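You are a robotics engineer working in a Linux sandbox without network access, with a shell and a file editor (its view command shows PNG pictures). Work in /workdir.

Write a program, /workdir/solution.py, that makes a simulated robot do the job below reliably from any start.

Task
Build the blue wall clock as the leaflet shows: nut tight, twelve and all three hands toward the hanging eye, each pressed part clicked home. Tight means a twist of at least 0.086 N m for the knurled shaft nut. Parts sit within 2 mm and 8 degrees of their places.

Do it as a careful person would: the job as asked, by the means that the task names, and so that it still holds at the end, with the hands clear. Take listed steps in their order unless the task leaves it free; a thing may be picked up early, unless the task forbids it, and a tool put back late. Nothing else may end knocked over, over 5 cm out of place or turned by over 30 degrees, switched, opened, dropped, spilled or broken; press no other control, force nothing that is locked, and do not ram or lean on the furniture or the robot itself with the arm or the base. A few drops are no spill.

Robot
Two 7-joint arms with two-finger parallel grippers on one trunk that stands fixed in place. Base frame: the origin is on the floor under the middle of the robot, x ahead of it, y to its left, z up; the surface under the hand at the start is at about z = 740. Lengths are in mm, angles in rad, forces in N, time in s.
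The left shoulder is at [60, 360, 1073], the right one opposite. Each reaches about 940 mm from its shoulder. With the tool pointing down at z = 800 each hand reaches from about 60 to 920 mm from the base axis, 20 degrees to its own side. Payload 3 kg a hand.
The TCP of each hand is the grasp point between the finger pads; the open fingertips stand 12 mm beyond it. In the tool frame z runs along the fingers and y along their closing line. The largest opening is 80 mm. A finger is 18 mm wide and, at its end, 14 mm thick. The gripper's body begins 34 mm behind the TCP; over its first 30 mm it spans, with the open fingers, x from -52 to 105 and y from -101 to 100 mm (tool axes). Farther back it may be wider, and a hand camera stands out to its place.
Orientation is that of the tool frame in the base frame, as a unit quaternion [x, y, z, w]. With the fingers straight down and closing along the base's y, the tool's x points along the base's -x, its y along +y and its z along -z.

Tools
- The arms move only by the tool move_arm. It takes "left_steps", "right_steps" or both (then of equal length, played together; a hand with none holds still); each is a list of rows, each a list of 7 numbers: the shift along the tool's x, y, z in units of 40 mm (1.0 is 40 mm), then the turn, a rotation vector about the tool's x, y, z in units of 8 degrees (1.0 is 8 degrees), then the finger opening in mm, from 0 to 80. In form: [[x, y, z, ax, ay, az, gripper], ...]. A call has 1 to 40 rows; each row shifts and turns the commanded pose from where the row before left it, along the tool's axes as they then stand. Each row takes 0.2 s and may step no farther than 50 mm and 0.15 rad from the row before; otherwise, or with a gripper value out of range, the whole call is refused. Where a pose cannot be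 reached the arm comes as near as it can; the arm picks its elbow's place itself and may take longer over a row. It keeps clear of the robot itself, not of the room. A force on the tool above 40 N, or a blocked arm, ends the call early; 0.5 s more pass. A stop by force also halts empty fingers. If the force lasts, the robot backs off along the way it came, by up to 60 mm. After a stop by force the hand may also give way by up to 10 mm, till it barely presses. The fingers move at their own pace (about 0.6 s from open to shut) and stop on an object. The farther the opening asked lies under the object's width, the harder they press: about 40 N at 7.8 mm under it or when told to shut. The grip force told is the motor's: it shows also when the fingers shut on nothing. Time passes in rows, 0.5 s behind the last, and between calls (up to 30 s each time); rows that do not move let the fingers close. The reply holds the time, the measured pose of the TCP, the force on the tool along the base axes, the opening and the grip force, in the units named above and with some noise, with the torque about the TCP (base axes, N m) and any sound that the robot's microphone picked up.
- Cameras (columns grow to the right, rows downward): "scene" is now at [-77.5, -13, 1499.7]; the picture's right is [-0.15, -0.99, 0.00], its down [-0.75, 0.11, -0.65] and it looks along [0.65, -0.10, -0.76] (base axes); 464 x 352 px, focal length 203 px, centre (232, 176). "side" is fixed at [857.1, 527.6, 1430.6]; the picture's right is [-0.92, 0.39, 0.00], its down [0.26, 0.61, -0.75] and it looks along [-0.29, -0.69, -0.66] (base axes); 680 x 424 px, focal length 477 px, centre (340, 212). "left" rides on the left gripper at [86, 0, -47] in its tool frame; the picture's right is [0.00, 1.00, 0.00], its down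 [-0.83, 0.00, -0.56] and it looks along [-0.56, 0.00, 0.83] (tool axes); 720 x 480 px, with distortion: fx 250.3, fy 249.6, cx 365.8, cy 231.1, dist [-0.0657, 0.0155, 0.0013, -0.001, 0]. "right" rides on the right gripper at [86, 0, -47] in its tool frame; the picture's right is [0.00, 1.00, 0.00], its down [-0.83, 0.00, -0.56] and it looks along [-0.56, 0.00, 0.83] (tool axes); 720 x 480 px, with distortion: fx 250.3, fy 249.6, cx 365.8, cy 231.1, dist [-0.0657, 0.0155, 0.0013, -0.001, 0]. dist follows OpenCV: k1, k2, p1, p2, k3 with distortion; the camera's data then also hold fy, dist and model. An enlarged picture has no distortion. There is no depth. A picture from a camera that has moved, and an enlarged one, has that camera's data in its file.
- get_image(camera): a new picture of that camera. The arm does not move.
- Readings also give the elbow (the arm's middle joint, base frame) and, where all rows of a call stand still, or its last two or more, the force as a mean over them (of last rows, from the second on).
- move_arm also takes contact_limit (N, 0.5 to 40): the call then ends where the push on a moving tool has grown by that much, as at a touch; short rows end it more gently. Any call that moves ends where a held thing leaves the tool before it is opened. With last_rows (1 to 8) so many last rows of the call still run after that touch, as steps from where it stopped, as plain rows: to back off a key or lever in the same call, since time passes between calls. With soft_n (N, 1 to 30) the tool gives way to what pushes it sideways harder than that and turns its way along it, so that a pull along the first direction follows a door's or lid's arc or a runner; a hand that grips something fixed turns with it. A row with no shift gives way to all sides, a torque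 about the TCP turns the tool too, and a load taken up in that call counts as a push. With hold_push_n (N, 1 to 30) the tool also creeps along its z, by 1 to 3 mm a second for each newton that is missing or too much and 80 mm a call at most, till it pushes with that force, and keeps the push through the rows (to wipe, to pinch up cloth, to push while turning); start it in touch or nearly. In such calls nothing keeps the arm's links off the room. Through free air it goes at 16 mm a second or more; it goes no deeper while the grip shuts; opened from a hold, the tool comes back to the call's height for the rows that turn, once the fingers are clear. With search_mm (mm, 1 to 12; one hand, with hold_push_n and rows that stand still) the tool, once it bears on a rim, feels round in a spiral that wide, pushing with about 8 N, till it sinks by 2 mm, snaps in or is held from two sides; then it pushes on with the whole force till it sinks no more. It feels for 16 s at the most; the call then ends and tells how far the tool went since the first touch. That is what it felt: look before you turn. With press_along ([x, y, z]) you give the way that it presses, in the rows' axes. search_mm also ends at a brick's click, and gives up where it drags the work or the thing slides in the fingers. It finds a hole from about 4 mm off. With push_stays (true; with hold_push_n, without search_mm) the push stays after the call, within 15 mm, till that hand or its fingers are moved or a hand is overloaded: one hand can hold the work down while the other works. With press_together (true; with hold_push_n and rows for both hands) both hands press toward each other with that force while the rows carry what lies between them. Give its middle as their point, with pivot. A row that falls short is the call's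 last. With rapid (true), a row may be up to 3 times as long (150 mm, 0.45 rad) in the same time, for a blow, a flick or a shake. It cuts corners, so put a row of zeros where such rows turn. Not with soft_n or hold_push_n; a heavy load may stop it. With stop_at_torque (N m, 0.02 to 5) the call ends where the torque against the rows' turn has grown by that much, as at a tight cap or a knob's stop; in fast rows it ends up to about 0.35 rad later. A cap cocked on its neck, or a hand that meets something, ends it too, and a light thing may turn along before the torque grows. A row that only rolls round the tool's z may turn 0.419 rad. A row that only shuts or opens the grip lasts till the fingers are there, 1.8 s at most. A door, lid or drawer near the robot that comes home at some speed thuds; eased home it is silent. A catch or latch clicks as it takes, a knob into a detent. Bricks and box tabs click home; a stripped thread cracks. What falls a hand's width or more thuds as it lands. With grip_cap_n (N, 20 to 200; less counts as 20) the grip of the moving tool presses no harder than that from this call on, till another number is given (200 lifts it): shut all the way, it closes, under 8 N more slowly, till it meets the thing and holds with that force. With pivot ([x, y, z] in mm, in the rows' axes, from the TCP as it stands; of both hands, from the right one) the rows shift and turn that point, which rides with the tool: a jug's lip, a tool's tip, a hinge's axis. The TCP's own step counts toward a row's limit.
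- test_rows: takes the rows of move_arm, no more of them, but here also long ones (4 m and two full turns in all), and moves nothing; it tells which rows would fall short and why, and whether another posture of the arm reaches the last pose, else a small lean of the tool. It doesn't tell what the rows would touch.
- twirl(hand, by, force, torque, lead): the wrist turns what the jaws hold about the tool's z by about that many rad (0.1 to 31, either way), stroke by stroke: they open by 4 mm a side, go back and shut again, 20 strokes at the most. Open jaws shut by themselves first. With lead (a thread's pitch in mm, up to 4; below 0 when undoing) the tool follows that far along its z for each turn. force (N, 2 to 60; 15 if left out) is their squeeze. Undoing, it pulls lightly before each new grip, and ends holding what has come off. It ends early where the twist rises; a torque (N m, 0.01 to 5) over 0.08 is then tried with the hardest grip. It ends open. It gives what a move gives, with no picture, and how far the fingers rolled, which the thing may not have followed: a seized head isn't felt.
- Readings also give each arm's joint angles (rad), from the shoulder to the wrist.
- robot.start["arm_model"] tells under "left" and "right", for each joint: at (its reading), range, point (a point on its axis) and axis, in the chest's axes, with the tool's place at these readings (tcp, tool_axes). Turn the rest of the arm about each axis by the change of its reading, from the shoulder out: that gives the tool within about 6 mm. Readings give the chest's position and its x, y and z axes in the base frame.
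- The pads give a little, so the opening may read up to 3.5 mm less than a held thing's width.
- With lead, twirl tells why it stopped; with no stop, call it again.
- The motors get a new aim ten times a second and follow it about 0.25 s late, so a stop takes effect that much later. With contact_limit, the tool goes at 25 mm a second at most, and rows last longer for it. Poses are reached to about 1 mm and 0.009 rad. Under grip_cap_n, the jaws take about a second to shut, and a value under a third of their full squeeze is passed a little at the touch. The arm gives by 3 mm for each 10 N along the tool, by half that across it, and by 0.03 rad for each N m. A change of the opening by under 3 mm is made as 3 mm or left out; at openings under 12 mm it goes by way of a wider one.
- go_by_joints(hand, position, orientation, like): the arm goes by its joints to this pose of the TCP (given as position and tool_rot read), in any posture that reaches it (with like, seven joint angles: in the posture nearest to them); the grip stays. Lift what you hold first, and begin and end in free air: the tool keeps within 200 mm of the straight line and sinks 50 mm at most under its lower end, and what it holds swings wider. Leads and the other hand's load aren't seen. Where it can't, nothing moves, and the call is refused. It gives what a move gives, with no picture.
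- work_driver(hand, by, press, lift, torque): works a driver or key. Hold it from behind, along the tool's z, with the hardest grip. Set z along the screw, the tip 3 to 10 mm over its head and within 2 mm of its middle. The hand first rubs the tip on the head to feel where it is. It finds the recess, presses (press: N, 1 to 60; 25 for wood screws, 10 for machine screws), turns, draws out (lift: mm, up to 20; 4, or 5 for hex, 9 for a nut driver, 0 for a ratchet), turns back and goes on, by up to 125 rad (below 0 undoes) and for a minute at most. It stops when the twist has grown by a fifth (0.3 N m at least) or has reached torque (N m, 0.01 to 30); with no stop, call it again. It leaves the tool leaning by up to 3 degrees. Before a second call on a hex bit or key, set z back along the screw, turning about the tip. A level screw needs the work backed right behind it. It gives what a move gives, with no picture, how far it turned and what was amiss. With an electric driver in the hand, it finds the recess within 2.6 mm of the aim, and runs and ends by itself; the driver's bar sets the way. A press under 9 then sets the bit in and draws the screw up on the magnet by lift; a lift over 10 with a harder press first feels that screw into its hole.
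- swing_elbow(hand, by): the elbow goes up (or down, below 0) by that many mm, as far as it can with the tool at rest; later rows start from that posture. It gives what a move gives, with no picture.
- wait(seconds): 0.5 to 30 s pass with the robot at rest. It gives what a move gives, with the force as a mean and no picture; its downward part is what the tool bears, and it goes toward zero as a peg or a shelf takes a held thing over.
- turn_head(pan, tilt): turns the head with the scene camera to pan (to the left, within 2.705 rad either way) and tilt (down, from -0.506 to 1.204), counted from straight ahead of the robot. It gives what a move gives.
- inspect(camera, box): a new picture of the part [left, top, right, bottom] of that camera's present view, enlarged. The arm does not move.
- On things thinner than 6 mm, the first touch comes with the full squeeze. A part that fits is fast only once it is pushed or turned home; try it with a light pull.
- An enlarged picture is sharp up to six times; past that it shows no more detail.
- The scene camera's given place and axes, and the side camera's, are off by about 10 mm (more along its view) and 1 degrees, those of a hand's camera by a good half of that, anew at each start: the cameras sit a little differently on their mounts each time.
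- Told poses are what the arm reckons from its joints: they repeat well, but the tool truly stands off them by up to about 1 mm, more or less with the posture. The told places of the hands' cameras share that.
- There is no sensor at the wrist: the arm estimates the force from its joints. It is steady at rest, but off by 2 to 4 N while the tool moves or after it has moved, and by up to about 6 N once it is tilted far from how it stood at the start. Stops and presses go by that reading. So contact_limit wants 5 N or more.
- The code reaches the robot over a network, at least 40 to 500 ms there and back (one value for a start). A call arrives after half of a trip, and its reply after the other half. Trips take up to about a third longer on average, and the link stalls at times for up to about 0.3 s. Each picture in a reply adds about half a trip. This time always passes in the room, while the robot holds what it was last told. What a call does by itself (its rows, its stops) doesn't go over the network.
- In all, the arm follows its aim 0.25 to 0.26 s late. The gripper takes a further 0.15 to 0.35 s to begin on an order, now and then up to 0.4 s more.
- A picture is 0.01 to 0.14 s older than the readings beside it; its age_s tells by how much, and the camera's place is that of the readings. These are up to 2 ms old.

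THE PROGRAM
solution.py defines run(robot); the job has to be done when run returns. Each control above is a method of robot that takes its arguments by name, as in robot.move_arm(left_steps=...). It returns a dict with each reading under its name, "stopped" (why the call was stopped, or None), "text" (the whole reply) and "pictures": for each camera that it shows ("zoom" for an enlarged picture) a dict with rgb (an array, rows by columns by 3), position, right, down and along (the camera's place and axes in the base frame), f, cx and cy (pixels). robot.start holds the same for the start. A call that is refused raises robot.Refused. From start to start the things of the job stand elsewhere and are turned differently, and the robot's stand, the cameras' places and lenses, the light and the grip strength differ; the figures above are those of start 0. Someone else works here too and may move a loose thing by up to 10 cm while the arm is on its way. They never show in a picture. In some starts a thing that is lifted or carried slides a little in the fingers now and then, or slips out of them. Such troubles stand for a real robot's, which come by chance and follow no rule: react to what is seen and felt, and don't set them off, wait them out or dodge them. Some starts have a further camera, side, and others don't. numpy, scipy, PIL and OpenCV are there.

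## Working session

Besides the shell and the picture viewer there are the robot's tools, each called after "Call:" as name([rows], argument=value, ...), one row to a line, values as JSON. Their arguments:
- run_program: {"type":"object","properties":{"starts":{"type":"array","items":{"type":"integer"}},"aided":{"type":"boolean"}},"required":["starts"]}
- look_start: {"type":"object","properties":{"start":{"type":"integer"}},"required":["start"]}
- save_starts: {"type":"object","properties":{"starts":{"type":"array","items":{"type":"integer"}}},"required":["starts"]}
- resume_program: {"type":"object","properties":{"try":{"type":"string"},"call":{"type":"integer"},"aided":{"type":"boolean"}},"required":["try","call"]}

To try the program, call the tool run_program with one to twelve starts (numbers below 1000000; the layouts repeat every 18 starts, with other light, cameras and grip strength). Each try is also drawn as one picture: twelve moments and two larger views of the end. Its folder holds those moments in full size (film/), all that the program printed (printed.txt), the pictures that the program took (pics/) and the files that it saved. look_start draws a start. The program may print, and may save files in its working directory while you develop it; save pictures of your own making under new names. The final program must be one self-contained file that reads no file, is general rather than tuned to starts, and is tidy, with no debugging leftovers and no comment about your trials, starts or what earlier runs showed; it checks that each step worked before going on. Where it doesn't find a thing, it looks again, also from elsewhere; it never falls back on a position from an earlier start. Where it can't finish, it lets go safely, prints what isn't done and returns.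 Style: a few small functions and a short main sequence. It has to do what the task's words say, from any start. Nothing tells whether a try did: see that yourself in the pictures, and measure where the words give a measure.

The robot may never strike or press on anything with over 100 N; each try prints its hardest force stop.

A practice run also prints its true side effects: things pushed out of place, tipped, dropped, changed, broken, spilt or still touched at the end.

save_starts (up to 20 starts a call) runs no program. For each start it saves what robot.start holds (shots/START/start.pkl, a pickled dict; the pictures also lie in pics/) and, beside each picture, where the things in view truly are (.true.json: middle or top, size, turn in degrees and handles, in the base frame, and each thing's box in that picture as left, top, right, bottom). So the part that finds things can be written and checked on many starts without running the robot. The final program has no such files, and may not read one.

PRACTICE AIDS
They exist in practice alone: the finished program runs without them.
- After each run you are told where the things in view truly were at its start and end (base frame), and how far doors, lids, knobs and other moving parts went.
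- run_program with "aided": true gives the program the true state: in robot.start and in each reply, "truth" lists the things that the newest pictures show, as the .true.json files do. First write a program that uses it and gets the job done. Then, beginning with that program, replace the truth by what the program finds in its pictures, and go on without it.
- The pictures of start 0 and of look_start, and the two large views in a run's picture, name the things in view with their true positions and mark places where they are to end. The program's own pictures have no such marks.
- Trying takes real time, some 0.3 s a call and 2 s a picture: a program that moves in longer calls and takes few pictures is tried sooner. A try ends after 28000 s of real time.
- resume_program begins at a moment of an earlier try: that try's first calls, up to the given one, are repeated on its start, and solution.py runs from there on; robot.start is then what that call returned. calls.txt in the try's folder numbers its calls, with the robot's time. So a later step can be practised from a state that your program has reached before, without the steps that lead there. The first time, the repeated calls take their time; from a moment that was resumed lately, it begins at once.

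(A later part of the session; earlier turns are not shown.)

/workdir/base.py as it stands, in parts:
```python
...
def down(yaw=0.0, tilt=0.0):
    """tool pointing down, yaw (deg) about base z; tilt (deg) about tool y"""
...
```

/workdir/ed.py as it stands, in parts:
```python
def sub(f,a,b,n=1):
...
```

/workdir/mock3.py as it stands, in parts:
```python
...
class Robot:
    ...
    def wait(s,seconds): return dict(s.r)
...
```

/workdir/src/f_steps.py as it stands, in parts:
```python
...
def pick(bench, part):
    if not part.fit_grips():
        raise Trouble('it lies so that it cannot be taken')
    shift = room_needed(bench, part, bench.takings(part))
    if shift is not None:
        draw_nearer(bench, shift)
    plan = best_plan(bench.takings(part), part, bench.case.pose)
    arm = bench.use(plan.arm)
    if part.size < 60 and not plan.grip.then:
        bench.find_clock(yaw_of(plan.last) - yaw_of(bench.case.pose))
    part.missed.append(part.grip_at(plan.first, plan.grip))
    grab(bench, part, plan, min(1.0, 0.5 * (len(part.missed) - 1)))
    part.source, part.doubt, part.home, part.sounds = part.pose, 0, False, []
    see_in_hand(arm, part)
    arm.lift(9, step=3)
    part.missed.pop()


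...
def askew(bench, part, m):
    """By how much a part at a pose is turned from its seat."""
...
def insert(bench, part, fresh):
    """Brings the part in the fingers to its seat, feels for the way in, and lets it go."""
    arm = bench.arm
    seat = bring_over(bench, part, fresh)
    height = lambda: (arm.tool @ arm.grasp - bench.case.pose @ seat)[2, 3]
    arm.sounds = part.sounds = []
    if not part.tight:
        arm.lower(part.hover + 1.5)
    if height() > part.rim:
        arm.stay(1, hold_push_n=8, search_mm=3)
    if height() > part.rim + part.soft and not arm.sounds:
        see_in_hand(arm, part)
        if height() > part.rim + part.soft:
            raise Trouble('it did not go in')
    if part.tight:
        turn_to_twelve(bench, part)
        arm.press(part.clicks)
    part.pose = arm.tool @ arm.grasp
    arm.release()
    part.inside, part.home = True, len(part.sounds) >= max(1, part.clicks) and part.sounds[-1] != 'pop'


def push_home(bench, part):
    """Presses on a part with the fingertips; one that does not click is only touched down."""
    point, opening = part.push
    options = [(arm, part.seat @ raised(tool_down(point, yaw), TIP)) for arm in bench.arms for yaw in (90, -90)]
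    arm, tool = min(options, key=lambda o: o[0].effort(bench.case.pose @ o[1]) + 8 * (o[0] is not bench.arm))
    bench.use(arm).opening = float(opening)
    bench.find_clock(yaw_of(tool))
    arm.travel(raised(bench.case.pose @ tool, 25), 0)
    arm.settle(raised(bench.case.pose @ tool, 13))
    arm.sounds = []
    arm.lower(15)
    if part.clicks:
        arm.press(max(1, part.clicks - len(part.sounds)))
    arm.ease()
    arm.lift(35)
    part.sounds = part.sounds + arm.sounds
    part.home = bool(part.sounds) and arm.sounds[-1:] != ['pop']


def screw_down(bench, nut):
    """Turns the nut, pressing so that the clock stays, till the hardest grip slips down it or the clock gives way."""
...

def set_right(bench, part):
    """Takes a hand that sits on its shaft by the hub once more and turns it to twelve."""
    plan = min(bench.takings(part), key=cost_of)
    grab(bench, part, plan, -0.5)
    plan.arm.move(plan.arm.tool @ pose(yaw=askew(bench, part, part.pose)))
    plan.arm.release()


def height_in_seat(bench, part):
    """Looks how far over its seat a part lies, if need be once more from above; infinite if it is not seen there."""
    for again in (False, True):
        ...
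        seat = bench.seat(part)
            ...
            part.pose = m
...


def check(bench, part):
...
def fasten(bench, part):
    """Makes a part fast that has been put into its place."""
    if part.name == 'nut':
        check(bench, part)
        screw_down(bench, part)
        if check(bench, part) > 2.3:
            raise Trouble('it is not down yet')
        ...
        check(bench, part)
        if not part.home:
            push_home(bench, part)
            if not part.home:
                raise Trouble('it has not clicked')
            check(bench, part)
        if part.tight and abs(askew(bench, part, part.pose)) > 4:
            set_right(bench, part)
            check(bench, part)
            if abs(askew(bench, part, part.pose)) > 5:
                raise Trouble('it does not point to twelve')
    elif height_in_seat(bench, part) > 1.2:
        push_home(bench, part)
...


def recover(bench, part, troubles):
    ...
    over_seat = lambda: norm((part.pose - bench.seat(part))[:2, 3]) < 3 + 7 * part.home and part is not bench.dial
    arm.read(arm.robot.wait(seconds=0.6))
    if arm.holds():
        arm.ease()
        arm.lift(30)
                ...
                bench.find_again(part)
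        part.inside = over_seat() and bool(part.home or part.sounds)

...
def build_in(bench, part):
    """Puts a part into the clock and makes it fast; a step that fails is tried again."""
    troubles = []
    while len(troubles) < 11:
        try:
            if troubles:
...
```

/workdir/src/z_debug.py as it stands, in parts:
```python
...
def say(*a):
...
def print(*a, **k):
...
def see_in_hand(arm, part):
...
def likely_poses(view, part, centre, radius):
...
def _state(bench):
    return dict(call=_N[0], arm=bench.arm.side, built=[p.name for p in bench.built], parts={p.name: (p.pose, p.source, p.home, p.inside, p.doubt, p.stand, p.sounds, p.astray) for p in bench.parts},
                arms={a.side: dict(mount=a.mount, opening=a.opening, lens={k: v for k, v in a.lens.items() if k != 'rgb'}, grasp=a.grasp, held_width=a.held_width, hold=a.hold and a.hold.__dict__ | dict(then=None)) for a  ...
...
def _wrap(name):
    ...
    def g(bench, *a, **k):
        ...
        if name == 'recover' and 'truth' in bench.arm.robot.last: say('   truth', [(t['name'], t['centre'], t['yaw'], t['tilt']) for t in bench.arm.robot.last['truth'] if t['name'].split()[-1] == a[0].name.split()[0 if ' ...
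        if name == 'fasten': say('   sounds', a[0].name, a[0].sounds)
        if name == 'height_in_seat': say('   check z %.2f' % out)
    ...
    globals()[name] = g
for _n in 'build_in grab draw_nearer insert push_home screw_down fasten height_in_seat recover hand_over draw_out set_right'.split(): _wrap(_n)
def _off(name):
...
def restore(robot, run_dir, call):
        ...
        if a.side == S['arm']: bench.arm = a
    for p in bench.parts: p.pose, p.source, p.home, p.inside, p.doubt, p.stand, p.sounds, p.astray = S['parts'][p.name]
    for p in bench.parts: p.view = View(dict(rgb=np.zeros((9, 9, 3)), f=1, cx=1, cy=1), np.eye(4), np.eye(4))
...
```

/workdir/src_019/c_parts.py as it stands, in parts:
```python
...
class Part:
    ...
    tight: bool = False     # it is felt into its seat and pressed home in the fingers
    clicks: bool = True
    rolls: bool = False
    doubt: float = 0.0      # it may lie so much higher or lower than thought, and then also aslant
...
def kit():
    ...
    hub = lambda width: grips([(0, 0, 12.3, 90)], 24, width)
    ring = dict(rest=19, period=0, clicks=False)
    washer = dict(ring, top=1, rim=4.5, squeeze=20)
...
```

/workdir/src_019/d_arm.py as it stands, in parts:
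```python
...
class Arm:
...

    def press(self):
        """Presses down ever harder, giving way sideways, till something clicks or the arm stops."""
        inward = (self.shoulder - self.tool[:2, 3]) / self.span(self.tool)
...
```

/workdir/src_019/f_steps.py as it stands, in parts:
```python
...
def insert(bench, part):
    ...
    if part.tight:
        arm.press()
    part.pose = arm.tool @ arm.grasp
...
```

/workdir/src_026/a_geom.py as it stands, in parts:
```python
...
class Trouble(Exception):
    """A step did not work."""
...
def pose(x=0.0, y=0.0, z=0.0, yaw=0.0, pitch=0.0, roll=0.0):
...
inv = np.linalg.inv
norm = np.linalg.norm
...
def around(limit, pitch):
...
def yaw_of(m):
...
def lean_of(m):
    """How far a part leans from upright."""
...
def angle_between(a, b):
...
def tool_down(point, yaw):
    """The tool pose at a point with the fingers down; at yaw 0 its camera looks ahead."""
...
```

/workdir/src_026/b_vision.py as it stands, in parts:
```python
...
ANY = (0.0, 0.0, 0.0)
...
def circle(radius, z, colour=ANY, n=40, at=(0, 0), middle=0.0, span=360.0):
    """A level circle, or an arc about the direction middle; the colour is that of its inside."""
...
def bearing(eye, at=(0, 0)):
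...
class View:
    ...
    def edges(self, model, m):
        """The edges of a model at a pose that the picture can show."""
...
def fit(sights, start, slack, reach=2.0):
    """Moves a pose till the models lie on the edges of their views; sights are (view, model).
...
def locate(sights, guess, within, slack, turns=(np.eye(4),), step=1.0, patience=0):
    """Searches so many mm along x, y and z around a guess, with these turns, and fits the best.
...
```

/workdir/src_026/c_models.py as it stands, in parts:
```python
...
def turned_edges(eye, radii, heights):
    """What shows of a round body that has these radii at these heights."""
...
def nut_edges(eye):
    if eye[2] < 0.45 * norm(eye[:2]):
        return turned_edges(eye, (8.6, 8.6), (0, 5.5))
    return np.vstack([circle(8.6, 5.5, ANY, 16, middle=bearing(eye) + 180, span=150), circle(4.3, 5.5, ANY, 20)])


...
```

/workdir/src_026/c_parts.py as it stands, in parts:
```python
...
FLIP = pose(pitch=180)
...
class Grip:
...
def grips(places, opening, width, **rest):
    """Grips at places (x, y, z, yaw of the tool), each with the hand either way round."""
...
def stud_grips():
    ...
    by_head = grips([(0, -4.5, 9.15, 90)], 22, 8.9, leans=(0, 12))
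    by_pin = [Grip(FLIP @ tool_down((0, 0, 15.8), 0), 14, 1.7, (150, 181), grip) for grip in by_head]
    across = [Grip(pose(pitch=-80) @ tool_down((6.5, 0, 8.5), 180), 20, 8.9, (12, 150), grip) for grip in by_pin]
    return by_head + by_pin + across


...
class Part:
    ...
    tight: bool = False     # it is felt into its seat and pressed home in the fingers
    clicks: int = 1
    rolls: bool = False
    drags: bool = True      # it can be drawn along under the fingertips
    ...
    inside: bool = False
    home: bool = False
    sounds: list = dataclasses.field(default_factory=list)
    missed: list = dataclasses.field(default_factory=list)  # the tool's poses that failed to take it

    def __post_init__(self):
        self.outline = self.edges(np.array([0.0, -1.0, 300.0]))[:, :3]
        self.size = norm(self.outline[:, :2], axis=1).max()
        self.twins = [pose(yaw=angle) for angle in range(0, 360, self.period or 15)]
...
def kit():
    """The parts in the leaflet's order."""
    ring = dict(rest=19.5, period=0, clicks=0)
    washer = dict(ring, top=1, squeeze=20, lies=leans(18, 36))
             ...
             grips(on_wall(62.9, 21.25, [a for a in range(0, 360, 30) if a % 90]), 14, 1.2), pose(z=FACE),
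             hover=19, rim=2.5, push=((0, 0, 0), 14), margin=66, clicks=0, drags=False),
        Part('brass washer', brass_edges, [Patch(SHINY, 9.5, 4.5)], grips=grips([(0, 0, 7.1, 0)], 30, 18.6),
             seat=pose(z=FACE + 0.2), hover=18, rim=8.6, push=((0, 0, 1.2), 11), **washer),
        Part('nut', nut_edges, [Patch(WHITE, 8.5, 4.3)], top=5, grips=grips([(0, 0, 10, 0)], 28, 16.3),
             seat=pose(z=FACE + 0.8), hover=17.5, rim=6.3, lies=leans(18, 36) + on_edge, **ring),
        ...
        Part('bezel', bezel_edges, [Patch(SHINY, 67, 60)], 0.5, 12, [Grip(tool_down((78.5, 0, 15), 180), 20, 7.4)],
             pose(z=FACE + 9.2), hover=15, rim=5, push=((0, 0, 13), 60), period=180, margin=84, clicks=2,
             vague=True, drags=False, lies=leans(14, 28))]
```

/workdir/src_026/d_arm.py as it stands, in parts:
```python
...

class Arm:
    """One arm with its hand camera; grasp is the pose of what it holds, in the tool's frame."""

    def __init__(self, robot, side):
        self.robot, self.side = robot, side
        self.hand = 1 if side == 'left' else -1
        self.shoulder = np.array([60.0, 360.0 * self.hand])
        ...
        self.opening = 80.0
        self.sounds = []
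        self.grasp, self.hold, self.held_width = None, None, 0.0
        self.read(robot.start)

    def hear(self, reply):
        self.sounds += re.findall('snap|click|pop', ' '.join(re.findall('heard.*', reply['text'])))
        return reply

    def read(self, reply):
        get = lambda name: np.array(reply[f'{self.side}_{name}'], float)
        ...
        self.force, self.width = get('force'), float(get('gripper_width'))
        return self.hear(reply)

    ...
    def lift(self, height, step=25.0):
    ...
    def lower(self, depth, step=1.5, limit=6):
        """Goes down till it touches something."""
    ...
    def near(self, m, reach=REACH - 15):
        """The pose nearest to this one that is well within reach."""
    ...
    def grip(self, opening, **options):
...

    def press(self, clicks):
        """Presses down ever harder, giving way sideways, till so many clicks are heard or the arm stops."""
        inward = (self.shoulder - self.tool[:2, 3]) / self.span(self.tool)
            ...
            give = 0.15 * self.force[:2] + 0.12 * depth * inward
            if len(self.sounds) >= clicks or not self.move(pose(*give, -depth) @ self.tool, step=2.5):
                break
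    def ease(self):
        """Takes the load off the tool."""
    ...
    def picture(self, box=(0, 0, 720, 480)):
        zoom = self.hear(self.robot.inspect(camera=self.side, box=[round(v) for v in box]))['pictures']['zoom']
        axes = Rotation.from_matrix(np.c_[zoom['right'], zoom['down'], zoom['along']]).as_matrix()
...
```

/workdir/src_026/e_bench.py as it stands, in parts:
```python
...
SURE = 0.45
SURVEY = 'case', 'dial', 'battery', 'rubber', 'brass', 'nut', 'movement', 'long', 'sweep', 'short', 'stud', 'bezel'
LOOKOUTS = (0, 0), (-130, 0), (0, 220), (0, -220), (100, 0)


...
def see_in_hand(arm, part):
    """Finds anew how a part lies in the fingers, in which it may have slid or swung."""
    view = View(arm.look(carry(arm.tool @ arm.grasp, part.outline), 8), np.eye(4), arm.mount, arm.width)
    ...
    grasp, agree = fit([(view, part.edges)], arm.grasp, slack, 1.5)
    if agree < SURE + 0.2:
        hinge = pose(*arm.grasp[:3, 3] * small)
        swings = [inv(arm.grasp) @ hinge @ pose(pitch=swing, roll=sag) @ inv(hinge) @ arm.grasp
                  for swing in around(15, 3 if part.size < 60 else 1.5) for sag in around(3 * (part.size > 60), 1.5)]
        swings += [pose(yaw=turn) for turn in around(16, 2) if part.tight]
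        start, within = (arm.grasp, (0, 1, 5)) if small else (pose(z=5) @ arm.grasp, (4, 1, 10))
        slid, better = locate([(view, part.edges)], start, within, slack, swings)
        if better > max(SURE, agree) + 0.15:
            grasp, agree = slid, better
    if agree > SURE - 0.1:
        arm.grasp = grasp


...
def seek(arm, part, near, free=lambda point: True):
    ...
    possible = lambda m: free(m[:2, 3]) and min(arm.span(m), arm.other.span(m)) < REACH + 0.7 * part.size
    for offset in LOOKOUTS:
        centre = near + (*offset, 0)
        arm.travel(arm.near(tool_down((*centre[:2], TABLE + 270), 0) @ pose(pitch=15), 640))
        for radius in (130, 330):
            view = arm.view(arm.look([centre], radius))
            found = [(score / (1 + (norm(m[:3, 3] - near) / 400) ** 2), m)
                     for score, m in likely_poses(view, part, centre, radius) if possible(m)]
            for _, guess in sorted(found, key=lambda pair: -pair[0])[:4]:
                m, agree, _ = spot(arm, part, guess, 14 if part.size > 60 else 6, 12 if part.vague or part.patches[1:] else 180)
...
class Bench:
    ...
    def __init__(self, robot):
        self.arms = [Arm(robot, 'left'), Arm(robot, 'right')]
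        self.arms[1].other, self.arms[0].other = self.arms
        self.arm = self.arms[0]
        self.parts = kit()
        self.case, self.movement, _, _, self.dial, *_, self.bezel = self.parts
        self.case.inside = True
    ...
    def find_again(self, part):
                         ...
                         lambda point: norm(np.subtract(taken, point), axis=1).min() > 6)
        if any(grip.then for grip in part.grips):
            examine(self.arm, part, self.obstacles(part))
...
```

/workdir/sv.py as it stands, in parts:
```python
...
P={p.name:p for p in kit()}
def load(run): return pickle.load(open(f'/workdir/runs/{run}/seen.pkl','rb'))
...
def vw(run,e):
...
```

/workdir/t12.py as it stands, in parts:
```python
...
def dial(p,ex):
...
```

```bash
cd /workdir; cat ed.py; cat > e3.py <<'E'
from ed import sub
# ear
sub('d_', '''class Arm:
    """One arm with its hand camera; grasp is the pose of what it holds, in the tool's frame."""

    def __init__(self, robot, side):
        self.robot, self.side = robot, side
''', '''class Ear:
    """Counts the clicks that are still owed: a snap pays one, and a catch that pops open owes one more."""

    def __init__(self):
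        self.owed, self.snapped = 0, False

    def hear(self, reply):
        for sound in re.findall('snap|click|pop', ' '.join(re.findall('heard.*', reply['text']))):
            self.owed = self.owed + 1 if sound == 'pop' else max(0, self.owed - 1)
            self.snapped |= sound != 'pop'
        return reply


class Arm:
    """One arm with its hand camera; grasp is the pose of what it holds, in the tool's frame."""

    def __init__(self, robot, side, ear):
        self.robot, self.side, self.ear = robot, side, ear
''')
sub('d_', "        self.sounds = []\n", "")
sub('d_', '''    def hear(self, reply):
        self.sounds += re.findall('snap|click|pop', ' '.join(re.findall('heard.*', reply['text'])))
        return reply

''', '')
sub('d_', "return self.hear(reply)", "return self.ear.hear(reply)")
sub('d_', "zoom = self.hear(self.robot", "zoom = self.ear.hear(self.robot")
sub('d_', '''    def press(self, clicks):
        """Presses down ever harder, giving way sideways, till so many clicks are heard or the arm stops."""''',
'''    def press(self):
        """Presses down ever harder, giving way sideways, till a snap has been heard or the arm stops."""''')
sub('d_', "if len(self.sounds) >= clicks or not", "if self.ear.snapped or not")
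sub('e_', '''        self.arms = [Arm(robot, 'left'), Arm(robot, 'right')]
''', '''        self.ear = Ear()
        self.arms = [Arm(robot, 'left', self.ear), Arm(robot, 'right', self.ear)]
''')
sub('e_', "self.case, self.movement, _, _, self.dial, *_, self.bezel = self.parts", "self.case, self.movement, _, _, self.dial, _, self.nut, *_, self.bezel = self.parts")
sub('e_', "if any(grip.then for grip in part.grips):", "if part.flips:")
# in hand
sub('e_', '''    if agree < SURE + 0.2:
        hinge = pose(*arm.grasp[:3, 3] * small)
        swings = [inv(arm.grasp) @ hinge @ pose(pitch=swing, roll=sag) @ inv(hinge) @ arm.grasp
                  for swing in around(15, 3 if part.size < 60 else 1.5) for sag in around(3 * (part.size > 60), 1.5)]
        swings += [pose(yaw=turn) for turn in around(16, 2) if part.tight]
        start, within = (arm.grasp, (0, 1, 5)) if small else (pose(z=5) @ arm.grasp, (4, 1, 10))
        slid, better = locate([(view, part.edges)], start, within, slack, swings)
        if better > max(SURE, agree) + 0.15:
            grasp, agree = slid, better
''', '''    hinge = pose(*arm.grasp[:3, 3] * small)
    swings = [inv(arm.grasp) @ hinge @ pose(pitch=swing, roll=sag) @ inv(hinge) @ arm.grasp
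              for swing in around(15, 3 if part.size < 60 else 1.5) for sag in around(3 * (part.size > 60), 1.5)]
    turned = arm.grasp, (1, 1, 1), [pose(yaw=turn) for turn in around(16, 1)]
    slid = (arm.grasp, (0, 1, 5), swings) if small else (pose(z=5) @ arm.grasp, (4, 1, 10), swings)
    for start, within, turns in [turned] * part.tight + [slid]:
        if agree < SURE + 0.2:
            found, better = locate([(view, part.edges)], start, within, slack, turns)
            if better > max(SURE, agree) + 0.15:
                grasp, agree = found, better
''')
sub('e_', "in which it may have slid or swung", "in which it may have turned, slid or swung")
# seek
sub('e_', "LOOKOUTS = (0, 0), (-130, 0), (0, 220), (0, -220), (100, 0)\n", "SIDESTEPS = (0, 0), (-130, 0), (0, 220), (0, -220), (100, 0)\nLOOKOUTS = (560, 40), (520, -220), (600, 300)\n")
sub('e_', '''    for offset in LOOKOUTS:
        centre = near + (*offset, 0)
''', '''    for lookout in (*near[:2] + SIDESTEPS, *LOOKOUTS):
        centre = np.r_[lookout, near[2]]
''')
sub('e_', '''            found = [(score / (1 + (norm(m[:3, 3] - near) / 400) ** 2), m)
                     for score, m in likely_poses(view, part, centre, radius) if possible(m)]
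''', '''            found = [(score * (nearness(m, centre, 400) + 2 * nearness(m, near, 20)), m)
                     for score, m in likely_poses(view, part, centre, radius) if possible(m)]
''')
sub('e_', '''    for lookout in (*near''', '''    nearness = lambda m, point, scale: 1 / (1 + (norm(m[:3, 3] - point) / scale) ** 2)
    for lookout in (*near''')
# parts
sub('c_p', '''    by_pin = [Grip(FLIP @ tool_down((0, 0, 15.8), 0), 14, 1.7, (150, 181), grip) for grip in by_head]
    across = [Grip(pose(pitch=-80) @ tool_down((6.5, 0, 8.5), 180), 20, 8.9, (12, 150), grip) for grip in by_pin]
    return by_head + by_pin + across
''', '''    by_pin = [Grip(FLIP @ tool_down((x, 0, 15.8), 0), 14 + bool(x), 1.7, (150, 181), grip)
              for x in (0, -5.5, 5.5) for grip in by_head]
    across = [Grip(pose(pitch=-80) @ tool_down((6.5, 0, 8.5), 180), 20, 8.9, (12, 150), grip) for grip in by_pin[:2]]
    return by_head + by_pin + across


def nut_grips():
    """To turn the nut over, each hand takes half of its height."""
    upper_half = Grip(tool_down((0, 0, 14.9), 0), 24, 16.3)
    return grips([(0, 0, 10, 0)], 28, 16.3) + [Grip(FLIP @ tool_down((0, 0, 9.4), 0), 28, 16.3, (135, 181), upper_half)]
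''')
sub('c_p', "grips=grips([(0, 0, 10, 0)], 28, 16.3),", "grips=nut_grips(),")
sub('c_p', "    clicks: int = 1\n", "    clicks: bool = True\n")
sub('c_p', "period=0, clicks=0)", "period=0, clicks=False)")
sub('c_p', "push=((0, 0, 0), 14), margin=66, clicks=0,", "push=((0, 0, 0), 24), margin=66, clicks=False,")
sub('c_p', "margin=84, clicks=2,\n             vague=True,", "margin=84,\n             vague=True,")
sub('c_p', "    sounds: list = dataclasses.field(default_factory=list)\n", "")
sub('c_p', "    home: bool = False\n", "    home: bool = False      # it has clicked, or been screwed on\n")
sub('c_p', '''        self.outline = self.edges(np.array([0.0, -1.0, 300.0]))[:, :3]
''', '''        self.flips = any(lean_of(lie) > 150 for lie in self.lies)
        self.outline = np.vstack([self.edges(np.array([0.0, -1.0, z])) for z in (300, -300)[:1 + self.flips]])[:, :3]
''')
sub('c_m', '''    if eye[2] < 0.45 * norm(eye[:2]):
        return turned_edges(eye, (8.6, 8.6), (0, 5.5))
    return np.vstack([circle(8.6, 5.5, ANY, 16, middle=bearing(eye) + 180, span=150), circle(4.3, 5.5, ANY, 20)])
''', '''    if abs(eye[2]) < 0.45 * norm(eye[:2]):
        return turned_edges(eye, (8.6, 8.6), (0, 5.5))
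    face = 5.5 * (eye[2] > 0)
    return np.vstack([circle(8.6, face, ANY, 16, middle=bearing(eye) + 180, span=150), circle(4.3, face, ANY, 20)])
''')
# steps
sub('f_', "part.source, part.doubt, part.home, part.sounds = part.pose, 0, False, []", "part.source, part.doubt, part.home = part.pose, 0, False")
sub('f_', '''    arm.sounds = part.sounds = []
''', '''    amiss = lambda: height() > part.rim + part.soft or part.tight and height() < -3.5
    bench.ear.snapped = False
''')
sub('f_', '''    if height() > part.rim + part.soft and not arm.sounds:
        see_in_hand(arm, part)
        if height() > part.rim + part.soft:
''', '''    if amiss() and not bench.ear.snapped:
        see_in_hand(arm, part)
        if amiss():
''')
sub('f_', "arm.press(part.clicks)", "arm.press()")
sub('f_', "part.inside, part.home = True, len(part.sounds) >= max(1, part.clicks) and part.sounds[-1] != 'pop'", "part.inside, part.home = True, bench.ear.snapped")
sub('f_', '''def push_home(bench, part):
    """Presses on a part with the fingertips; one that does not click is only touched down."""''', '''def push(bench, part, firmly=True):
    """Presses on a part with the fingertips till it snaps, or only touches it down; tells whether it snapped."""''')
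sub('f_', '''    arm.sounds = []
    arm.lower(15)
    if part.clicks:
        arm.press(max(1, part.clicks - len(part.sounds)))
    arm.ease()
    arm.lift(35)
    part.sounds = part.sounds + arm.sounds
    part.home = bool(part.sounds) and arm.sounds[-1:] != ['pop']
''', '''    bench.ear.snapped = False
    arm.lower(15)
    if firmly:
        arm.press()
    arm.ease()
    arm.lift(35)
    return bench.ear.snapped


def click_home(bench, part):
    """Presses a part home, and the movement again if the push near the dial's rim has levered it out of its catch."""
    for _ in range(2):
        if bench.ear.owed:
            part.home |= push(bench, part)
        if bench.ear.owed and part.home and bench.dial.inside and part is not bench.bezel:
            push(bench, bench.dial)
    if not part.home:
        raise Trouble('it has not clicked')
    bench.ear.owed = 0
''')
s=open('src/f_steps.py').read()
a=s.index('def set_right'); b=s.index('def height_in_seat'); s=s[:a]+s[b:]
open('src/f_steps.py','w').write(s)
sub('f_', '''    if part.name == 'nut':
        check(bench, part)
        screw_down(bench, part)
''', '''    if part is bench.nut:
        if check(bench, part) < 4.2 and part.astray and not part.home:
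            part.pose, part.inside, part.astray = part.pose @ pose(z=5.5) @ FLIP, False, False
            raise Trouble('it slides over the thread, so it is upside down')
        screw_down(bench, part)
''')
sub('f_', '''        if not part.home:
            push_home(bench, part)
            if not part.home:
                raise Trouble('it has not clicked')
            check(bench, part)
        if part.tight and abs(askew(bench, part, part.pose)) > 4:
            set_right(bench, part)
            check(bench, part)
            if abs(askew(bench, part, part.pose)) > 5:
                raise Trouble('it does not point to twelve')
''', '''        if bench.ear.owed:
            click_home(bench, part)
            check(bench, part)
        if part.tight and abs(askew(bench, part, part.pose)) > 8:
            raise Trouble('it does not point to twelve')
''')
sub('f_', "        push_home(bench, part)\n        if check", "        push(bench, part, firmly=False)\n        if check")
sub('f_', '''    arm.read(arm.robot.wait(seconds=0.6))
''', '''    arm.read(arm.robot.wait(seconds=0.6))
    part.home |= part.clicks and not bench.ear.owed
''')
sub('f_', "over_seat() and bool(part.home or part.sounds)", "over_seat() and part.home")
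sub('f_', '''    troubles = []
    while len''', '''    troubles = []
    bench.ear.owed += part.clicks
    while len''')
# debug
sub('z_', "p.stand, p.sounds, p.astray) for", "p.stand, bench.ear.owed, p.astray) for")
sub('z_', "say('   sounds', a[0].name, a[0].sounds)", "say('   owed', a[0].name, bench.ear.owed)")
sub('z_', "insert push_home screw_down fasten height_in_seat recover hand_over draw_out set_right", "insert push screw_down fasten height_in_seat recover hand_over draw_out")
sub('z_', "p.stand, p.sounds, p.astray = S", "p.stand, bench.ear.owed, p.astray = S")
E
python3 e3.py; grep -n "sounds\|push_home\|set_right" src/*.py mock*.py; cat mock2.py | head -120
```

```text
def sub(f,a,b,n=1):
    f='/workdir/src/'+[x for x in __import__('os').listdir('/workdir/src') if x.startswith(f)][0]
    s=open(f).read(); assert s.count(a)>=1,(f,a); assert n==0 or s.count(a)==n,(f,a,s.count(a)); open(f,'w').write(s.replace(a,b))
"""kinematic dry run with perfect sight"""
import sys, pickle, json, glob, time
from lib import *
NAMES={'case':('wooden clock case',-13.5),'movement':('quartz clock movement',-5),'battery':('clock battery',0),'rubber':('rubber shaft washer',0),'dial':('blue dial pan',0),'brass':('brass shaft washer',0),'nut':('knurled shaft nut',0),'stud':('hour stud',0),'short':('short clock hand',-15),'long':('long clock hand',-23.5),'sweep':('sweep hand',-19),'bezel':('glazed clock bezel',0)}
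def things(s):
    T={}
    for f in glob.glob(f'/workdir/shots/{s}/pics/*.true.json'):
        for t in json.load(open(f))['things']: T[t['name'],tuple(t['centre'])]=t
    return list(T.values())
def true_poses(T,part):
    n,dy=NAMES[part.name.split()[0]]
    return [pose(*t['centre'][:2],t['centre'][2] if part.rolls else TABLE+part.rest,t['yaw'])@pose(y=dy) for t in T if t['name']==n]
if __name__=='__main__':
  import lib
  G=lib.__dict__
  class Robot:
    class Refused(Exception): pass
    def __init__(s,k):
        s.start=pickle.load(open(f'/workdir/shots/{k}/start.pkl','rb')); s.r={a:b for a,b in s.start.items() if a!='pictures'}; s.r.update(text='',stopped=None); s.t=0; s.n=0; s.span=0; s.w=0; s.tw=[0,0]
    def move_arm(s,**kw):
        s.t+=.7; s.n+=1
        for h in('left','right'):
            rows=kw.get(h+'_steps',[]); assert len(rows)<=40
            for row in rows:
                json.dumps(row); assert norm(row[:3])<=1.25 and (norm(row[3:6])*8<=8.59 or not any(row[:5]) and row[5]<3) and 0<=row[6]<=80,row
                q=Rot.from_quat(s.r[h+'_tool_rot']); s.r[h+'_position']=np.array(s.r[h+'_position'])+q.apply(np.array(row[:3])*40)
                s.r[h+'_tool_rot']=(q*Rot.from_rotvec(np.radians(np.array(row[3:6])*8))).as_quat(); s.r[h+'_gripper_width']=row[6] or s.w; s.t+=.2
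                s.span=max(s.span,norm(s.r[h+'_position'][:2]-[60,360 if h=='left' else -360]))
        return dict(s.r,text='heard: snap' if 'search_mm' in kw or 'contact_limit' in kw else '')
  for k in [int(a) for a in sys.argv[1:]] or range(18):
    BB=[None]; bi=G.setdefault('_bi',Bench.__init__); Bench.__init__=lambda s,r:(BB.__setitem__(0,s),bi(s,r))[1]
    T=things(k); R=Robot(k); out=[]; spin=[0]
    def seek(arm,part,near,free=lambda p:1):
        part.view=None
        arm.travel(arm.near(tool_down((*near[:2], TABLE + 270), 0) @ pose(pitch=15), 640))
        return [m for m in true_poses(T,part) if free(m[:2,3])][0]
    def see(arm,part,guess,within,turn=5,variants=0,depth=0,side=2):
        assert not(part.name in('case','movement') and BB[0].dial.inside),part.name
        if turn==40: spin[0]+=1; guess=guess@pose(yaw=35 if spin[0]<31 else -10)
        return raised(guess,2-depth if depth else 0),1,(type('V',(),dict(eye=(arm.tool@arm.mount)[:3,3])),None)
    g0=G.setdefault('_grab',G['grab']); d0=G.setdefault('_dn',G['draw_nearer'])
    def grab(b,p,plan,*a): R.w=plan.grip.width; out.append(f'{p.name[:3]}{plan.arm.side[0].upper()}{plan.cost:.0f}'); g0(b,p,plan,*a)
    def dn(b,s): out.append(f'DRAG{s[:2,3].astype(int).tolist()}'); d0(b,s)
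    G.update(wood_near=lambda *a:np.zeros((0,3)),clutter=lambda *a:0,seek=seek,see=see,see_in_hand=lambda *a:None,fit=lambda s,m,*a:(m,1),reconcile=lambda p,s,ms:ms[1],locate=lambda s,m,*a,**k:(m,1),grab=grab,draw_nearer=dn); Arm.calibrate=lambda s:True
    st=G.setdefault('_stay',Arm.stay)
    def stay(self,sec,**kw):
        if 'search_mm' in kw: self.lift(-13 if R.w==16.3 else -3)
        st(self,sec,**kw)
    Arm.stay=stay
    t0=time.time(); G['run'](R); print(k,f'{R.t:.0f}s {R.n} calls span {R.span:.0f} cpu {time.time()-t0:.0f}',' '.join(out))
```

```bash
cd /workdir; cat lib.py | head -30; cat sv.py | head -30; timeout 500 python3 -u mock2.py 0 5 9 10 13
```

```text
from dev import *
for _f in sorted(glob.glob('/workdir/src/[a-f]_*.py')): exec(open(_f).read())
NOM = pose(86.2, 0, -47.4); NOM[:3, :3] = Rot.from_euler('zxy', [90, 0, -34.27], degrees=True).as_matrix()
def toolof(e):
    c = e['pic']; m = np.eye(4); m[:3, :3] = Rot.from_matrix(np.c_[c['right'], c['down'], c['along']]).as_matrix() @ NOM[:3, :3].T
    m[:3, 3] = e['rep'][e['arm'] + '_position']; return m
def draw(view, m, model, crop=None, zoom=1):
    im = np.clip(view.rgb, 0, 255).astype(np.uint8).copy()
    E = placed(m, model(carry(inv(m), view.eye)))
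    off, st, uv, n = view.edge_offsets(E, 3)
    x0 = y0 = 0
    if crop is not None:
        x0, y0 = np.maximum(uv.min(0) - crop, 0).astype(int); x1, y1 = (uv.max(0) + crop).astype(int); im = im[y0:y1, x0:x1]
    if im.size == 0: return np.zeros((10, 10, 3), np.uint8)
    if zoom > 20: zoom = zoom / max(im.shape[:2])
    im = cv2.resize(im, None, fx=zoom, fy=zoom, interpolation=cv2.INTER_CUBIC)
    for p, o, s in zip(uv, off, st):
        q = (p - [x0, y0] + .5) * zoom - .5
        cv2.circle(im, tuple(np.round(q * 8).astype(int)), 8, (0, 255, 0) if s > .3 and abs(o) < 1.5 else (255, 0, 255), -1, cv2.LINE_AA, 3)
    return im
def fitparams(items, mk, p0, free, reaches=(8, 4, 3), pfree=(0, 1, 5), show=True, gauge=False):
    """items: list of (pose, [(view, extra)]) ; mk(p, extra)->model; optimise named params and poses"""
    p = dict(p0); poses = [m.copy() for m, _ in items]; k = len(pfree)
    def unpack(x):
        q = dict(p); q.update(zip(free, x)); ms = []
        for i, m in enumerate(poses):
            d = np.zeros(6); d[list(pfree)] = x[len(free) + k * i:len(free) + k * i + k]
            mm = m.copy(); mm[:3, 3] += d[:3]; mm[:3, :3] = Rot.from_rotvec(np.radians(d[3:])).as_matrix() @ m[:3, :3]; ms.append(mm)
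        return q, ms
    for reach in reaches:
from mock2 import *
import collections
P={p.name:p for p in kit()}
def load(run): return pickle.load(open(f'/workdir/runs/{run}/seen.pkl','rb'))
_F={}
def vw(run,e):
    d=f'/workdir/runs/{run}'
    if run not in _F: _F[run]=[(f,json.load(open(f[:-3]+'json'))) for f in sorted(glob.glob(d+'/pics/*zoom.png'),key=lambda f:int(f.split('/')[-1].split('_')[0]))]
    calls=[int(l.split()[0]) for l in open(d+'/calls.txt') if 'inspect' in l]; k=len(_F[run])-len(calls)+calls.index(e['call'])
    f=min((abs(i-k),f) for i,(f,j) in enumerate(_F[run]) if abs(j['f']-e['f'])+abs(j['cx']-e['cx'])+abs(j['cy']-e['cy'])<.2)[1]
    rgb=np.array(Image.open(f).convert('RGB'))
    return View(dict(rgb=rgb,f=e['f'],cx=e['cx'],cy=e['cy']),e['tool'],e['mount'],e['opening'])
def err(T,e,m=None):
    m=e['m'] if m is None else m; p=P[e['name']]; t=min(true_poses(T,p),key=lambda t:norm((t-m)[:2,3]))
    return norm((t-m)[:2,3]), abs(wrap(math.degrees(math.atan2(m[1,0],m[0,0]))-yaw_of(t),p.period or 1e-3))
if __name__=='__main__':
    R=collections.defaultdict(lambda:([],[]))
    for d in sorted(glob.glob(f'runs/{sys.argv[1]}_start*')):
        run=d.split('/')[1]; s=int(run.split('start')[1]); T=things(s%18)
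        for e in load(run):
            if e['kind']=='seek':
                dd,a=err(T,e); R[e['name'].split()[0]][int(dd>8 or a>8)].append(f"{s}#{e['call']}:{e['agree']:.2f}({dd:.0f},{a:.0f})")
    for n,(g,b) in R.items(): print(n,'GOOD',*g); print('     BAD',*b)
The clock is built.
0 592s 323 calls span 775 cpu 0 movR92 batR59 rubR81 diaL57 braR88 nutR78 stuR81 stuR47 stuL63 DRAG[-40, 20] diaL53 stuL70 shoR66 lonR58 sweR58 bezR56
The clock is built.
5 551s 308 calls span 775 cpu 0 movL57 batL62 rubL55 diaL42 braL55 nutL53 stuL52 stuL54 stuL51 stuL54 shoL58 lonL59 sweL60 bezR63
The clock is built.
9 544s 308 calls span 775 cpu 0 movL57 batL61 rubL55 diaL44 braL54 nutL53 stuL66 stuL56 stuL49 stuL56 shoL55 lonL57 sweL58 bezR63
The clock is built.
10 590s 330 calls span 775 cpu 0 DRAG[-40, 30] casL60 movL73 batL63 rubL68 diaL53 braL67 nutL66 DRAG[-40, 10] diaL48 stuL67 stuL57 stuL52 stuL57 shoL59 lonL86 sweR99 bezR55
The clock is built.
13 546s 308 calls span 775 cpu 0 movL51 batL62 rubL55 diaL46 braL55 nutL53 stuL70 stuL54 stuL53 stuL59 shoL57 lonL58 sweL59 bezR72
```

```bash
cd /workdir; cat > t44.py <<'E'
# replay see_in_hand for the hands with fake yaw errors
from sv import *
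import lib, glob
class A: pass
for run in sorted(glob.glob('runs/026_*')):
    run=run.split('/')[1]; S=load(run); done=set(); out=[]
    for e in S:
        if e['kind']=='hand' and 'hand' in e['name'] and e['name'] not in done and abs(e['guess'][2,3]-10.6)<1.5 and abs(e['guess'][:2,3]).max()<3:
            done.add(e['name']); v=vw(run,e); part=P[e['name']]
            for fake in (-11,-4,3,9):
                a=A(); a.tool=np.eye(4); a.mount=e['mount']; a.width=e['opening']
                g=pose(*e['guess'][:3,3])@pose(pitch=180)@pose(yaw=90*round(yaw_of(pose(pitch=180)@e['guess'])/90))
                a.grasp=g@pose(yaw=fake); a.look=lambda *k: None
                V=lib.View; lib.View=lambda *k: v
                t=time.time(); lib.see_in_hand(a,part); lib.View=V
                d=inv(g)@a.grasp; out.append(f"{e['name'][:2]}{fake}:{yaw_of(d):.1f}/{norm(d[:3,3]):.1f}")
    print(run[-3:],*out,flush=True)
E
timeout 550 python3 -u t44.py
```

```text
402 sh-11:0.8/0.7 sh-4:0.8/0.7 sh3:0.8/0.7 sh9:0.8/0.7
403 sh-11:-11.0/0.9 sh-4:0.2/1.0 sh3:0.2/1.1 sh9:0.2/1.0 lo-11:1.2/1.8 lo-4:1.2/1.8 lo3:1.2/1.6 lo9:1.2/1.8 sw-11:-0.1/2.2 sw-4:-0.1/1.1 sw3:-0.1/1.1 sw9:-0.1/2.2
404
405
406
407 sh-11:-0.4/0.1 sh-4:-0.4/0.1 sh3:-0.4/0.1 sh9:-0.4/0.1 lo-11:0.4/0.4 lo-4:0.4/0.4 lo3:0.4/0.4 lo9:0.4/0.4 sw-11:0.5/2.1 sw-4:0.5/2.1 sw3:0.5/0.8 sw9:0.5/2.1
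408 sh-11:-11.0/1.0 sh-4:0.0/1.0 sh3:0.0/1.0 sh9:0.0/1.0 lo-11:0.0/1.1 lo-4:0.0/1.1 lo3:0.0/1.2 lo9:0.0/1.1 sw-11:0.5/1.3 sw-4:0.5/0.7 sw3:0.5/0.6 sw9:0.5/1.3
409 sh-11:0.6/0.9 sh-4:0.6/0.9 sh3:0.7/1.2 sh9:0.6/0.9 lo-11:0.0/0.5 lo-4:0.0/0.5 lo3:0.0/0.5 lo9:0.0/0.5 sw-11:0.1/1.3 sw-4:0.1/0.8 sw3:0.1/0.8 sw9:0.1/1.3
410 sh-11:-1.1/0.6 sh-4:-1.1/0.7 sh3:-1.0/0.7 sh9:-1.1/0.6 lo-11:-12.0/1.0 lo-4:-0.5/1.5 lo3:-0.5/1.6 lo9:-0.5/1.6 sw-11:-0.3/2.0 sw-4:-0.3/2.0 sw3:-0.3/0.7 sw9:-0.3/2.0
411 sh-11:-0.3/0.7 sh-4:-0.3/0.7 sh3:-0.3/0.6 sh9:-0.3/0.7 lo-11:0.4/0.6 lo-4:0.4/0.6 lo3:0.4/0.6 lo9:0.4/0.6 sw-11:-0.7/0.7 sw-4:-0.7/0.9 sw3:-0.7/0.9 sw9:-0.7/0.7
412 sh-11:-1.0/1.4 sh-4:-1.4/0.8 sh3:-0.4/0.7 sh9:-1.0/1.4 lo-11:-0.5/1.8 lo-4:-0.5/1.8 lo3:-0.4/1.7 lo9:-0.5/1.8 sw-11:-0.4/2.2 sw-4:-0.4/2.2 sw3:-0.4/0.9 sw9:-0.4/2.2
413
```

```bash
cd /workdir; cat > e4.py <<'E'
from ed import sub
sub('e_', '''    hinge = pose(*arm.grasp[:3, 3] * small)
    swings = [inv(arm.grasp) @ hinge @ pose(pitch=swing, roll=sag) @ inv(hinge) @ arm.grasp
              for swing in around(15, 3 if part.size < 60 else 1.5) for sag in around(3 * (part.size > 60), 1.5)]
    turned = arm.grasp, (1, 1, 1), [pose(yaw=turn) for turn in around(16, 1)]
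    slid = (arm.grasp, (0, 1, 5), swings) if small else (pose(z=5) @ arm.grasp, (4, 1, 10), swings)
    for start, within, turns in [turned] * part.tight + [slid]:
        if agree < SURE + 0.2:
            found, better = locate([(view, part.edges)], start, within, slack, turns)
            if better > max(SURE, agree) + 0.15:
                grasp, agree = found, better
''', '''    for turn in (-12, -8, -4, 4, 8, 12) * part.tight:
        turned, better = fit([(view, part.edges)], arm.grasp @ pose(yaw=turn), slack, 1.5)
        if better > max(SURE, agree) + 0.05:
            grasp, agree = turned, better
    if agree < SURE + 0.2:
        hinge = pose(*arm.grasp[:3, 3] * small)
        swings = [inv(arm.grasp) @ hinge @ pose(pitch=swing, roll=sag) @ inv(hinge) @ arm.grasp
                  for swing in around(15, 3 if part.size < 60 else 1.5) for sag in around(3 * (part.size > 60), 1.5)]
        start, within = (arm.grasp, (0, 1, 5)) if small else (pose(z=5) @ arm.grasp, (4, 1, 10))
        slid, better = locate([(view, part.edges)], start, within, slack, swings)
        if better > max(SURE, agree) + 0.15:
            grasp, agree = slid, better
''')
E
python3 e4.py; sed -i 's/for fake in (-11,-4,3,9)/for fake in (-11,-6,-2,2,4,10)/' t44.py; timeout 550 python3 -u t44.py
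```

```text
402 sh-11:0.7/0.7 sh-6:0.7/0.7 sh-2:0.7/0.7 sh2:0.8/0.7 sh4:0.8/0.7 sh10:0.7/0.7
403 sh-11:0.1/1.1 sh-6:0.1/1.1 sh-2:0.1/1.1 sh2:0.2/1.1 sh4:0.2/1.1 sh10:0.1/1.1 lo-11:1.2/1.6 lo-6:1.2/1.6 lo-2:1.2/1.6 lo2:1.2/1.6 lo4:1.2/1.6 lo10:1.2/1.6 sw-11:-0.1/1.1 sw-6:-0.1/1.1 sw-2:-0.1/1.1 sw2:-0.1/1.1 sw4:-0.1/1.1 sw10:-0.1/1.1
404
405
406
407 sh-11:-0.4/0.1 sh-6:-0.4/0.1 sh-2:-0.4/0.1 sh2:-0.4/0.1 sh4:-0.4/0.1 sh10:-0.4/0.1 lo-11:0.4/0.4 lo-6:0.4/0.4 lo-2:0.4/0.4 lo2:0.4/0.4 lo4:0.4/0.4 lo10:0.4/0.4 sw-11:0.4/0.9 sw-6:0.4/0.9 sw-2:0.4/0.9 sw2:0.5/0.8 sw4:0.5/0.8 sw10:0.4/0.9
408 sh-11:-0.0/1.0 sh-6:-0.0/1.0 sh-2:-0.0/1.0 sh2:0.0/1.0 sh4:0.0/1.0 sh10:-0.0/1.0 lo-11:0.0/1.3 lo-6:0.0/1.3 lo-2:0.0/1.3 lo2:0.0/1.2 lo4:0.0/1.3 lo10:0.0/1.3 sw-11:0.5/0.7 sw-6:0.5/0.7 sw-2:0.5/0.7 sw2:0.5/0.6 sw4:0.5/0.7 sw10:0.5/0.7
409 sh-11:-23.1/1.3 sh-6:0.6/1.1 sh-2:0.6/1.1 sh2:0.7/1.2 sh4:0.7/1.2 sh10:0.6/1.1 lo-11:-0.0/0.5 lo-6:-0.0/0.5 lo-2:-0.0/0.5 lo2:0.0/0.5 lo4:0.0/0.5 lo10:-0.0/0.5 sw-11:0.1/0.8 sw-6:0.1/0.8 sw-2:0.1/0.8 sw2:0.1/0.8 sw4:0.1/0.8 sw10:0.1/0.8
410 sh-11:-1.1/0.7 sh-6:-1.1/0.7 sh-2:-1.1/0.7 sh2:-1.0/0.7 sh4:-1.0/0.7 sh10:-1.1/0.7 lo-11:-0.5/1.5 lo-6:-0.5/1.5 lo-2:-0.5/1.5 lo2:-0.4/1.5 lo4:-0.5/1.5 lo10:-0.5/1.5 sw-11:-0.3/0.8 sw-6:-0.3/0.8 sw-2:-0.3/0.8 sw2:-0.3/0.8 sw4:-0.3/0.8 sw10:-0.3/0.8
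411 sh-11:-0.3/0.7 sh-6:-0.3/0.7 sh-2:-0.3/0.7 sh2:-0.3/0.6 sh4:-0.3/0.7 sh10:-0.3/0.7 lo-11:0.4/0.6 lo-6:0.4/0.6 lo-2:0.4/0.6 lo2:0.4/0.6 lo4:0.4/0.6 lo10:0.4/0.6 sw-11:-0.7/0.9 sw-6:-0.7/0.9 sw-2:-0.7/0.9 sw2:-0.7/0.9 sw4:-0.7/0.9 sw10:-0.7/0.9
412 sh-11:-1.0/1.3 sh-6:-1.0/1.3 sh-2:-1.0/1.3 sh2:-0.5/0.7 sh4:-0.4/0.7 sh10:-1.0/1.3 lo-11:-0.5/1.7 lo-6:-0.5/1.7 lo-2:-0.5/1.7 lo2:-0.5/1.7 lo4:-0.4/1.7 lo10:-0.5/1.7 sw-11:-0.4/1.0 sw-6:-0.4/1.0 sw-2:-0.4/1.0 sw2:-0.4/0.9 sw4:-0.4/1.0 sw10:-0.4/1.0
413
```

```bash
cd /workdir; cat > e5.py <<'E'
from ed import sub
sub('e_', '''    grasp, agree = fit([(view, part.edges)], arm.grasp, slack, 1.5)
    for turn in (-12, -8, -4, 4, 8, 12) * part.tight:
        turned, better = fit([(view, part.edges)], arm.grasp @ pose(yaw=turn), slack, 1.5)
        if better > max(SURE, agree) + 0.05:
            grasp, agree = turned, better
''', '''    grasp, agree = fit([(view, part.edges)], arm.grasp, slack, 1.5)
    if part.tight:
        turned = [fit([(view, part.edges)], arm.grasp @ pose(yaw=turn), slack, 1.5) for turn in around(12, 4)]
        grasp, agree = max((grasp, agree), *turned, key=lambda pair: pair[1] - angle_between(pair[0], grasp) / 150)
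''')
E
python3 e5.py; cat > t45.py <<'E'
from sv import *
import lib, glob
class A: pass
for run in sorted(glob.glob('runs/026_*')):
    run=run.split('/')[1]; S=load(run); out=[]
    for e in S:
        if e['kind']=='hand' and 'hand' in e['name']:
            v=vw(run,e); part=P[e['name']]; res=[]
            for fake in (0,-11,5):
                a=A(); a.tool=np.eye(4); a.mount=e['mount']; a.width=e['opening']
                g=e['m']; a.grasp=g@pose(yaw=fake); a.look=lambda *k: None
                V=lib.View; lib.View=lambda *k: v
                lib.see_in_hand(a,part); lib.View=V
                d=inv(g)@a.grasp; res.append((round(yaw_of(d),1),round(float(norm(d[:3,3])),1)))
            bad=any(abs(y)>1 or t>1.2 for y,t in res)
            out.append(f"{e['name'][:2]}#{e['call']} q{e['agree']:.2f} {res}" if bad else '.')
    print(run[-3:],*out,flush=True)
E
timeout 550 python3 -u t45.py
```

```text
402 . .
403 . . . . . .
404
405
406
407 . . . . . .
408 . . . . . . . . . . . . .
409 . . . . . . . .
410 . . . . . . .
411 . . . . . . . . .
412 . sh#604 q0.67 [(0.6, 1.6), (-0.0, 0.0), (-0.0, 0.0)] . . . . . . .
413
```

```bash
cd /workdir; for r in runs/025_* runs/026_*; do echo -n "${r: -3}:"; grep -B1 "screw_down nut" $r/log.txt | grep "check z" | head -1 | awk '{printf "%s", $3}';  echo -n "/"; grep -A60 "insert nut" $r/log.txt | grep -E "off after (lower|stay)" | head -2 | awk '{printf "%s,", $6}'; echo -n " "; done; echo; for r in runs/025_* runs/026_*; do echo -n "${r: -3}:"; grep -B1 "sounds nut" $r/log.txt | grep "check z" | head -1 | awk '{printf "%s ", $3}'; done
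```

```text
300:5.85/4.68, 301:5.61/5.47, 302:5.32/4.81, 303:6.24/4.68, 304:5.62/5.70, 305:5.59/5.40, 306:6.18/5.22, 307:6.48/4.79, 308:5.61/5.14, 309:5.46/4.87, 310:6.01/4.55, 311:5.32/5.55, 402:6.11/5.57, 403:6.80/ 404:2.10/-1.10, 405:/ 406:5.59/5.28, 407:5.88/5.21, 408:5.76/5.06, 409:4.95/5.05, 410:5.17/4.89, 411:5.44/5.66, 412:5.34/4.86, 413:/ 
300:1.29 301:1.70 302:1.53 303:1.59 304:1.43 305:1.47 306:1.40 307:1.31 308:1.68 309:1.31 310:1.58 311:1.40 402:1.22 403:1.33 404:405:406:0.82 407:1.44 408:1.42 409:1.52 410:1.58 411:1.04 412:1.52 413:
```

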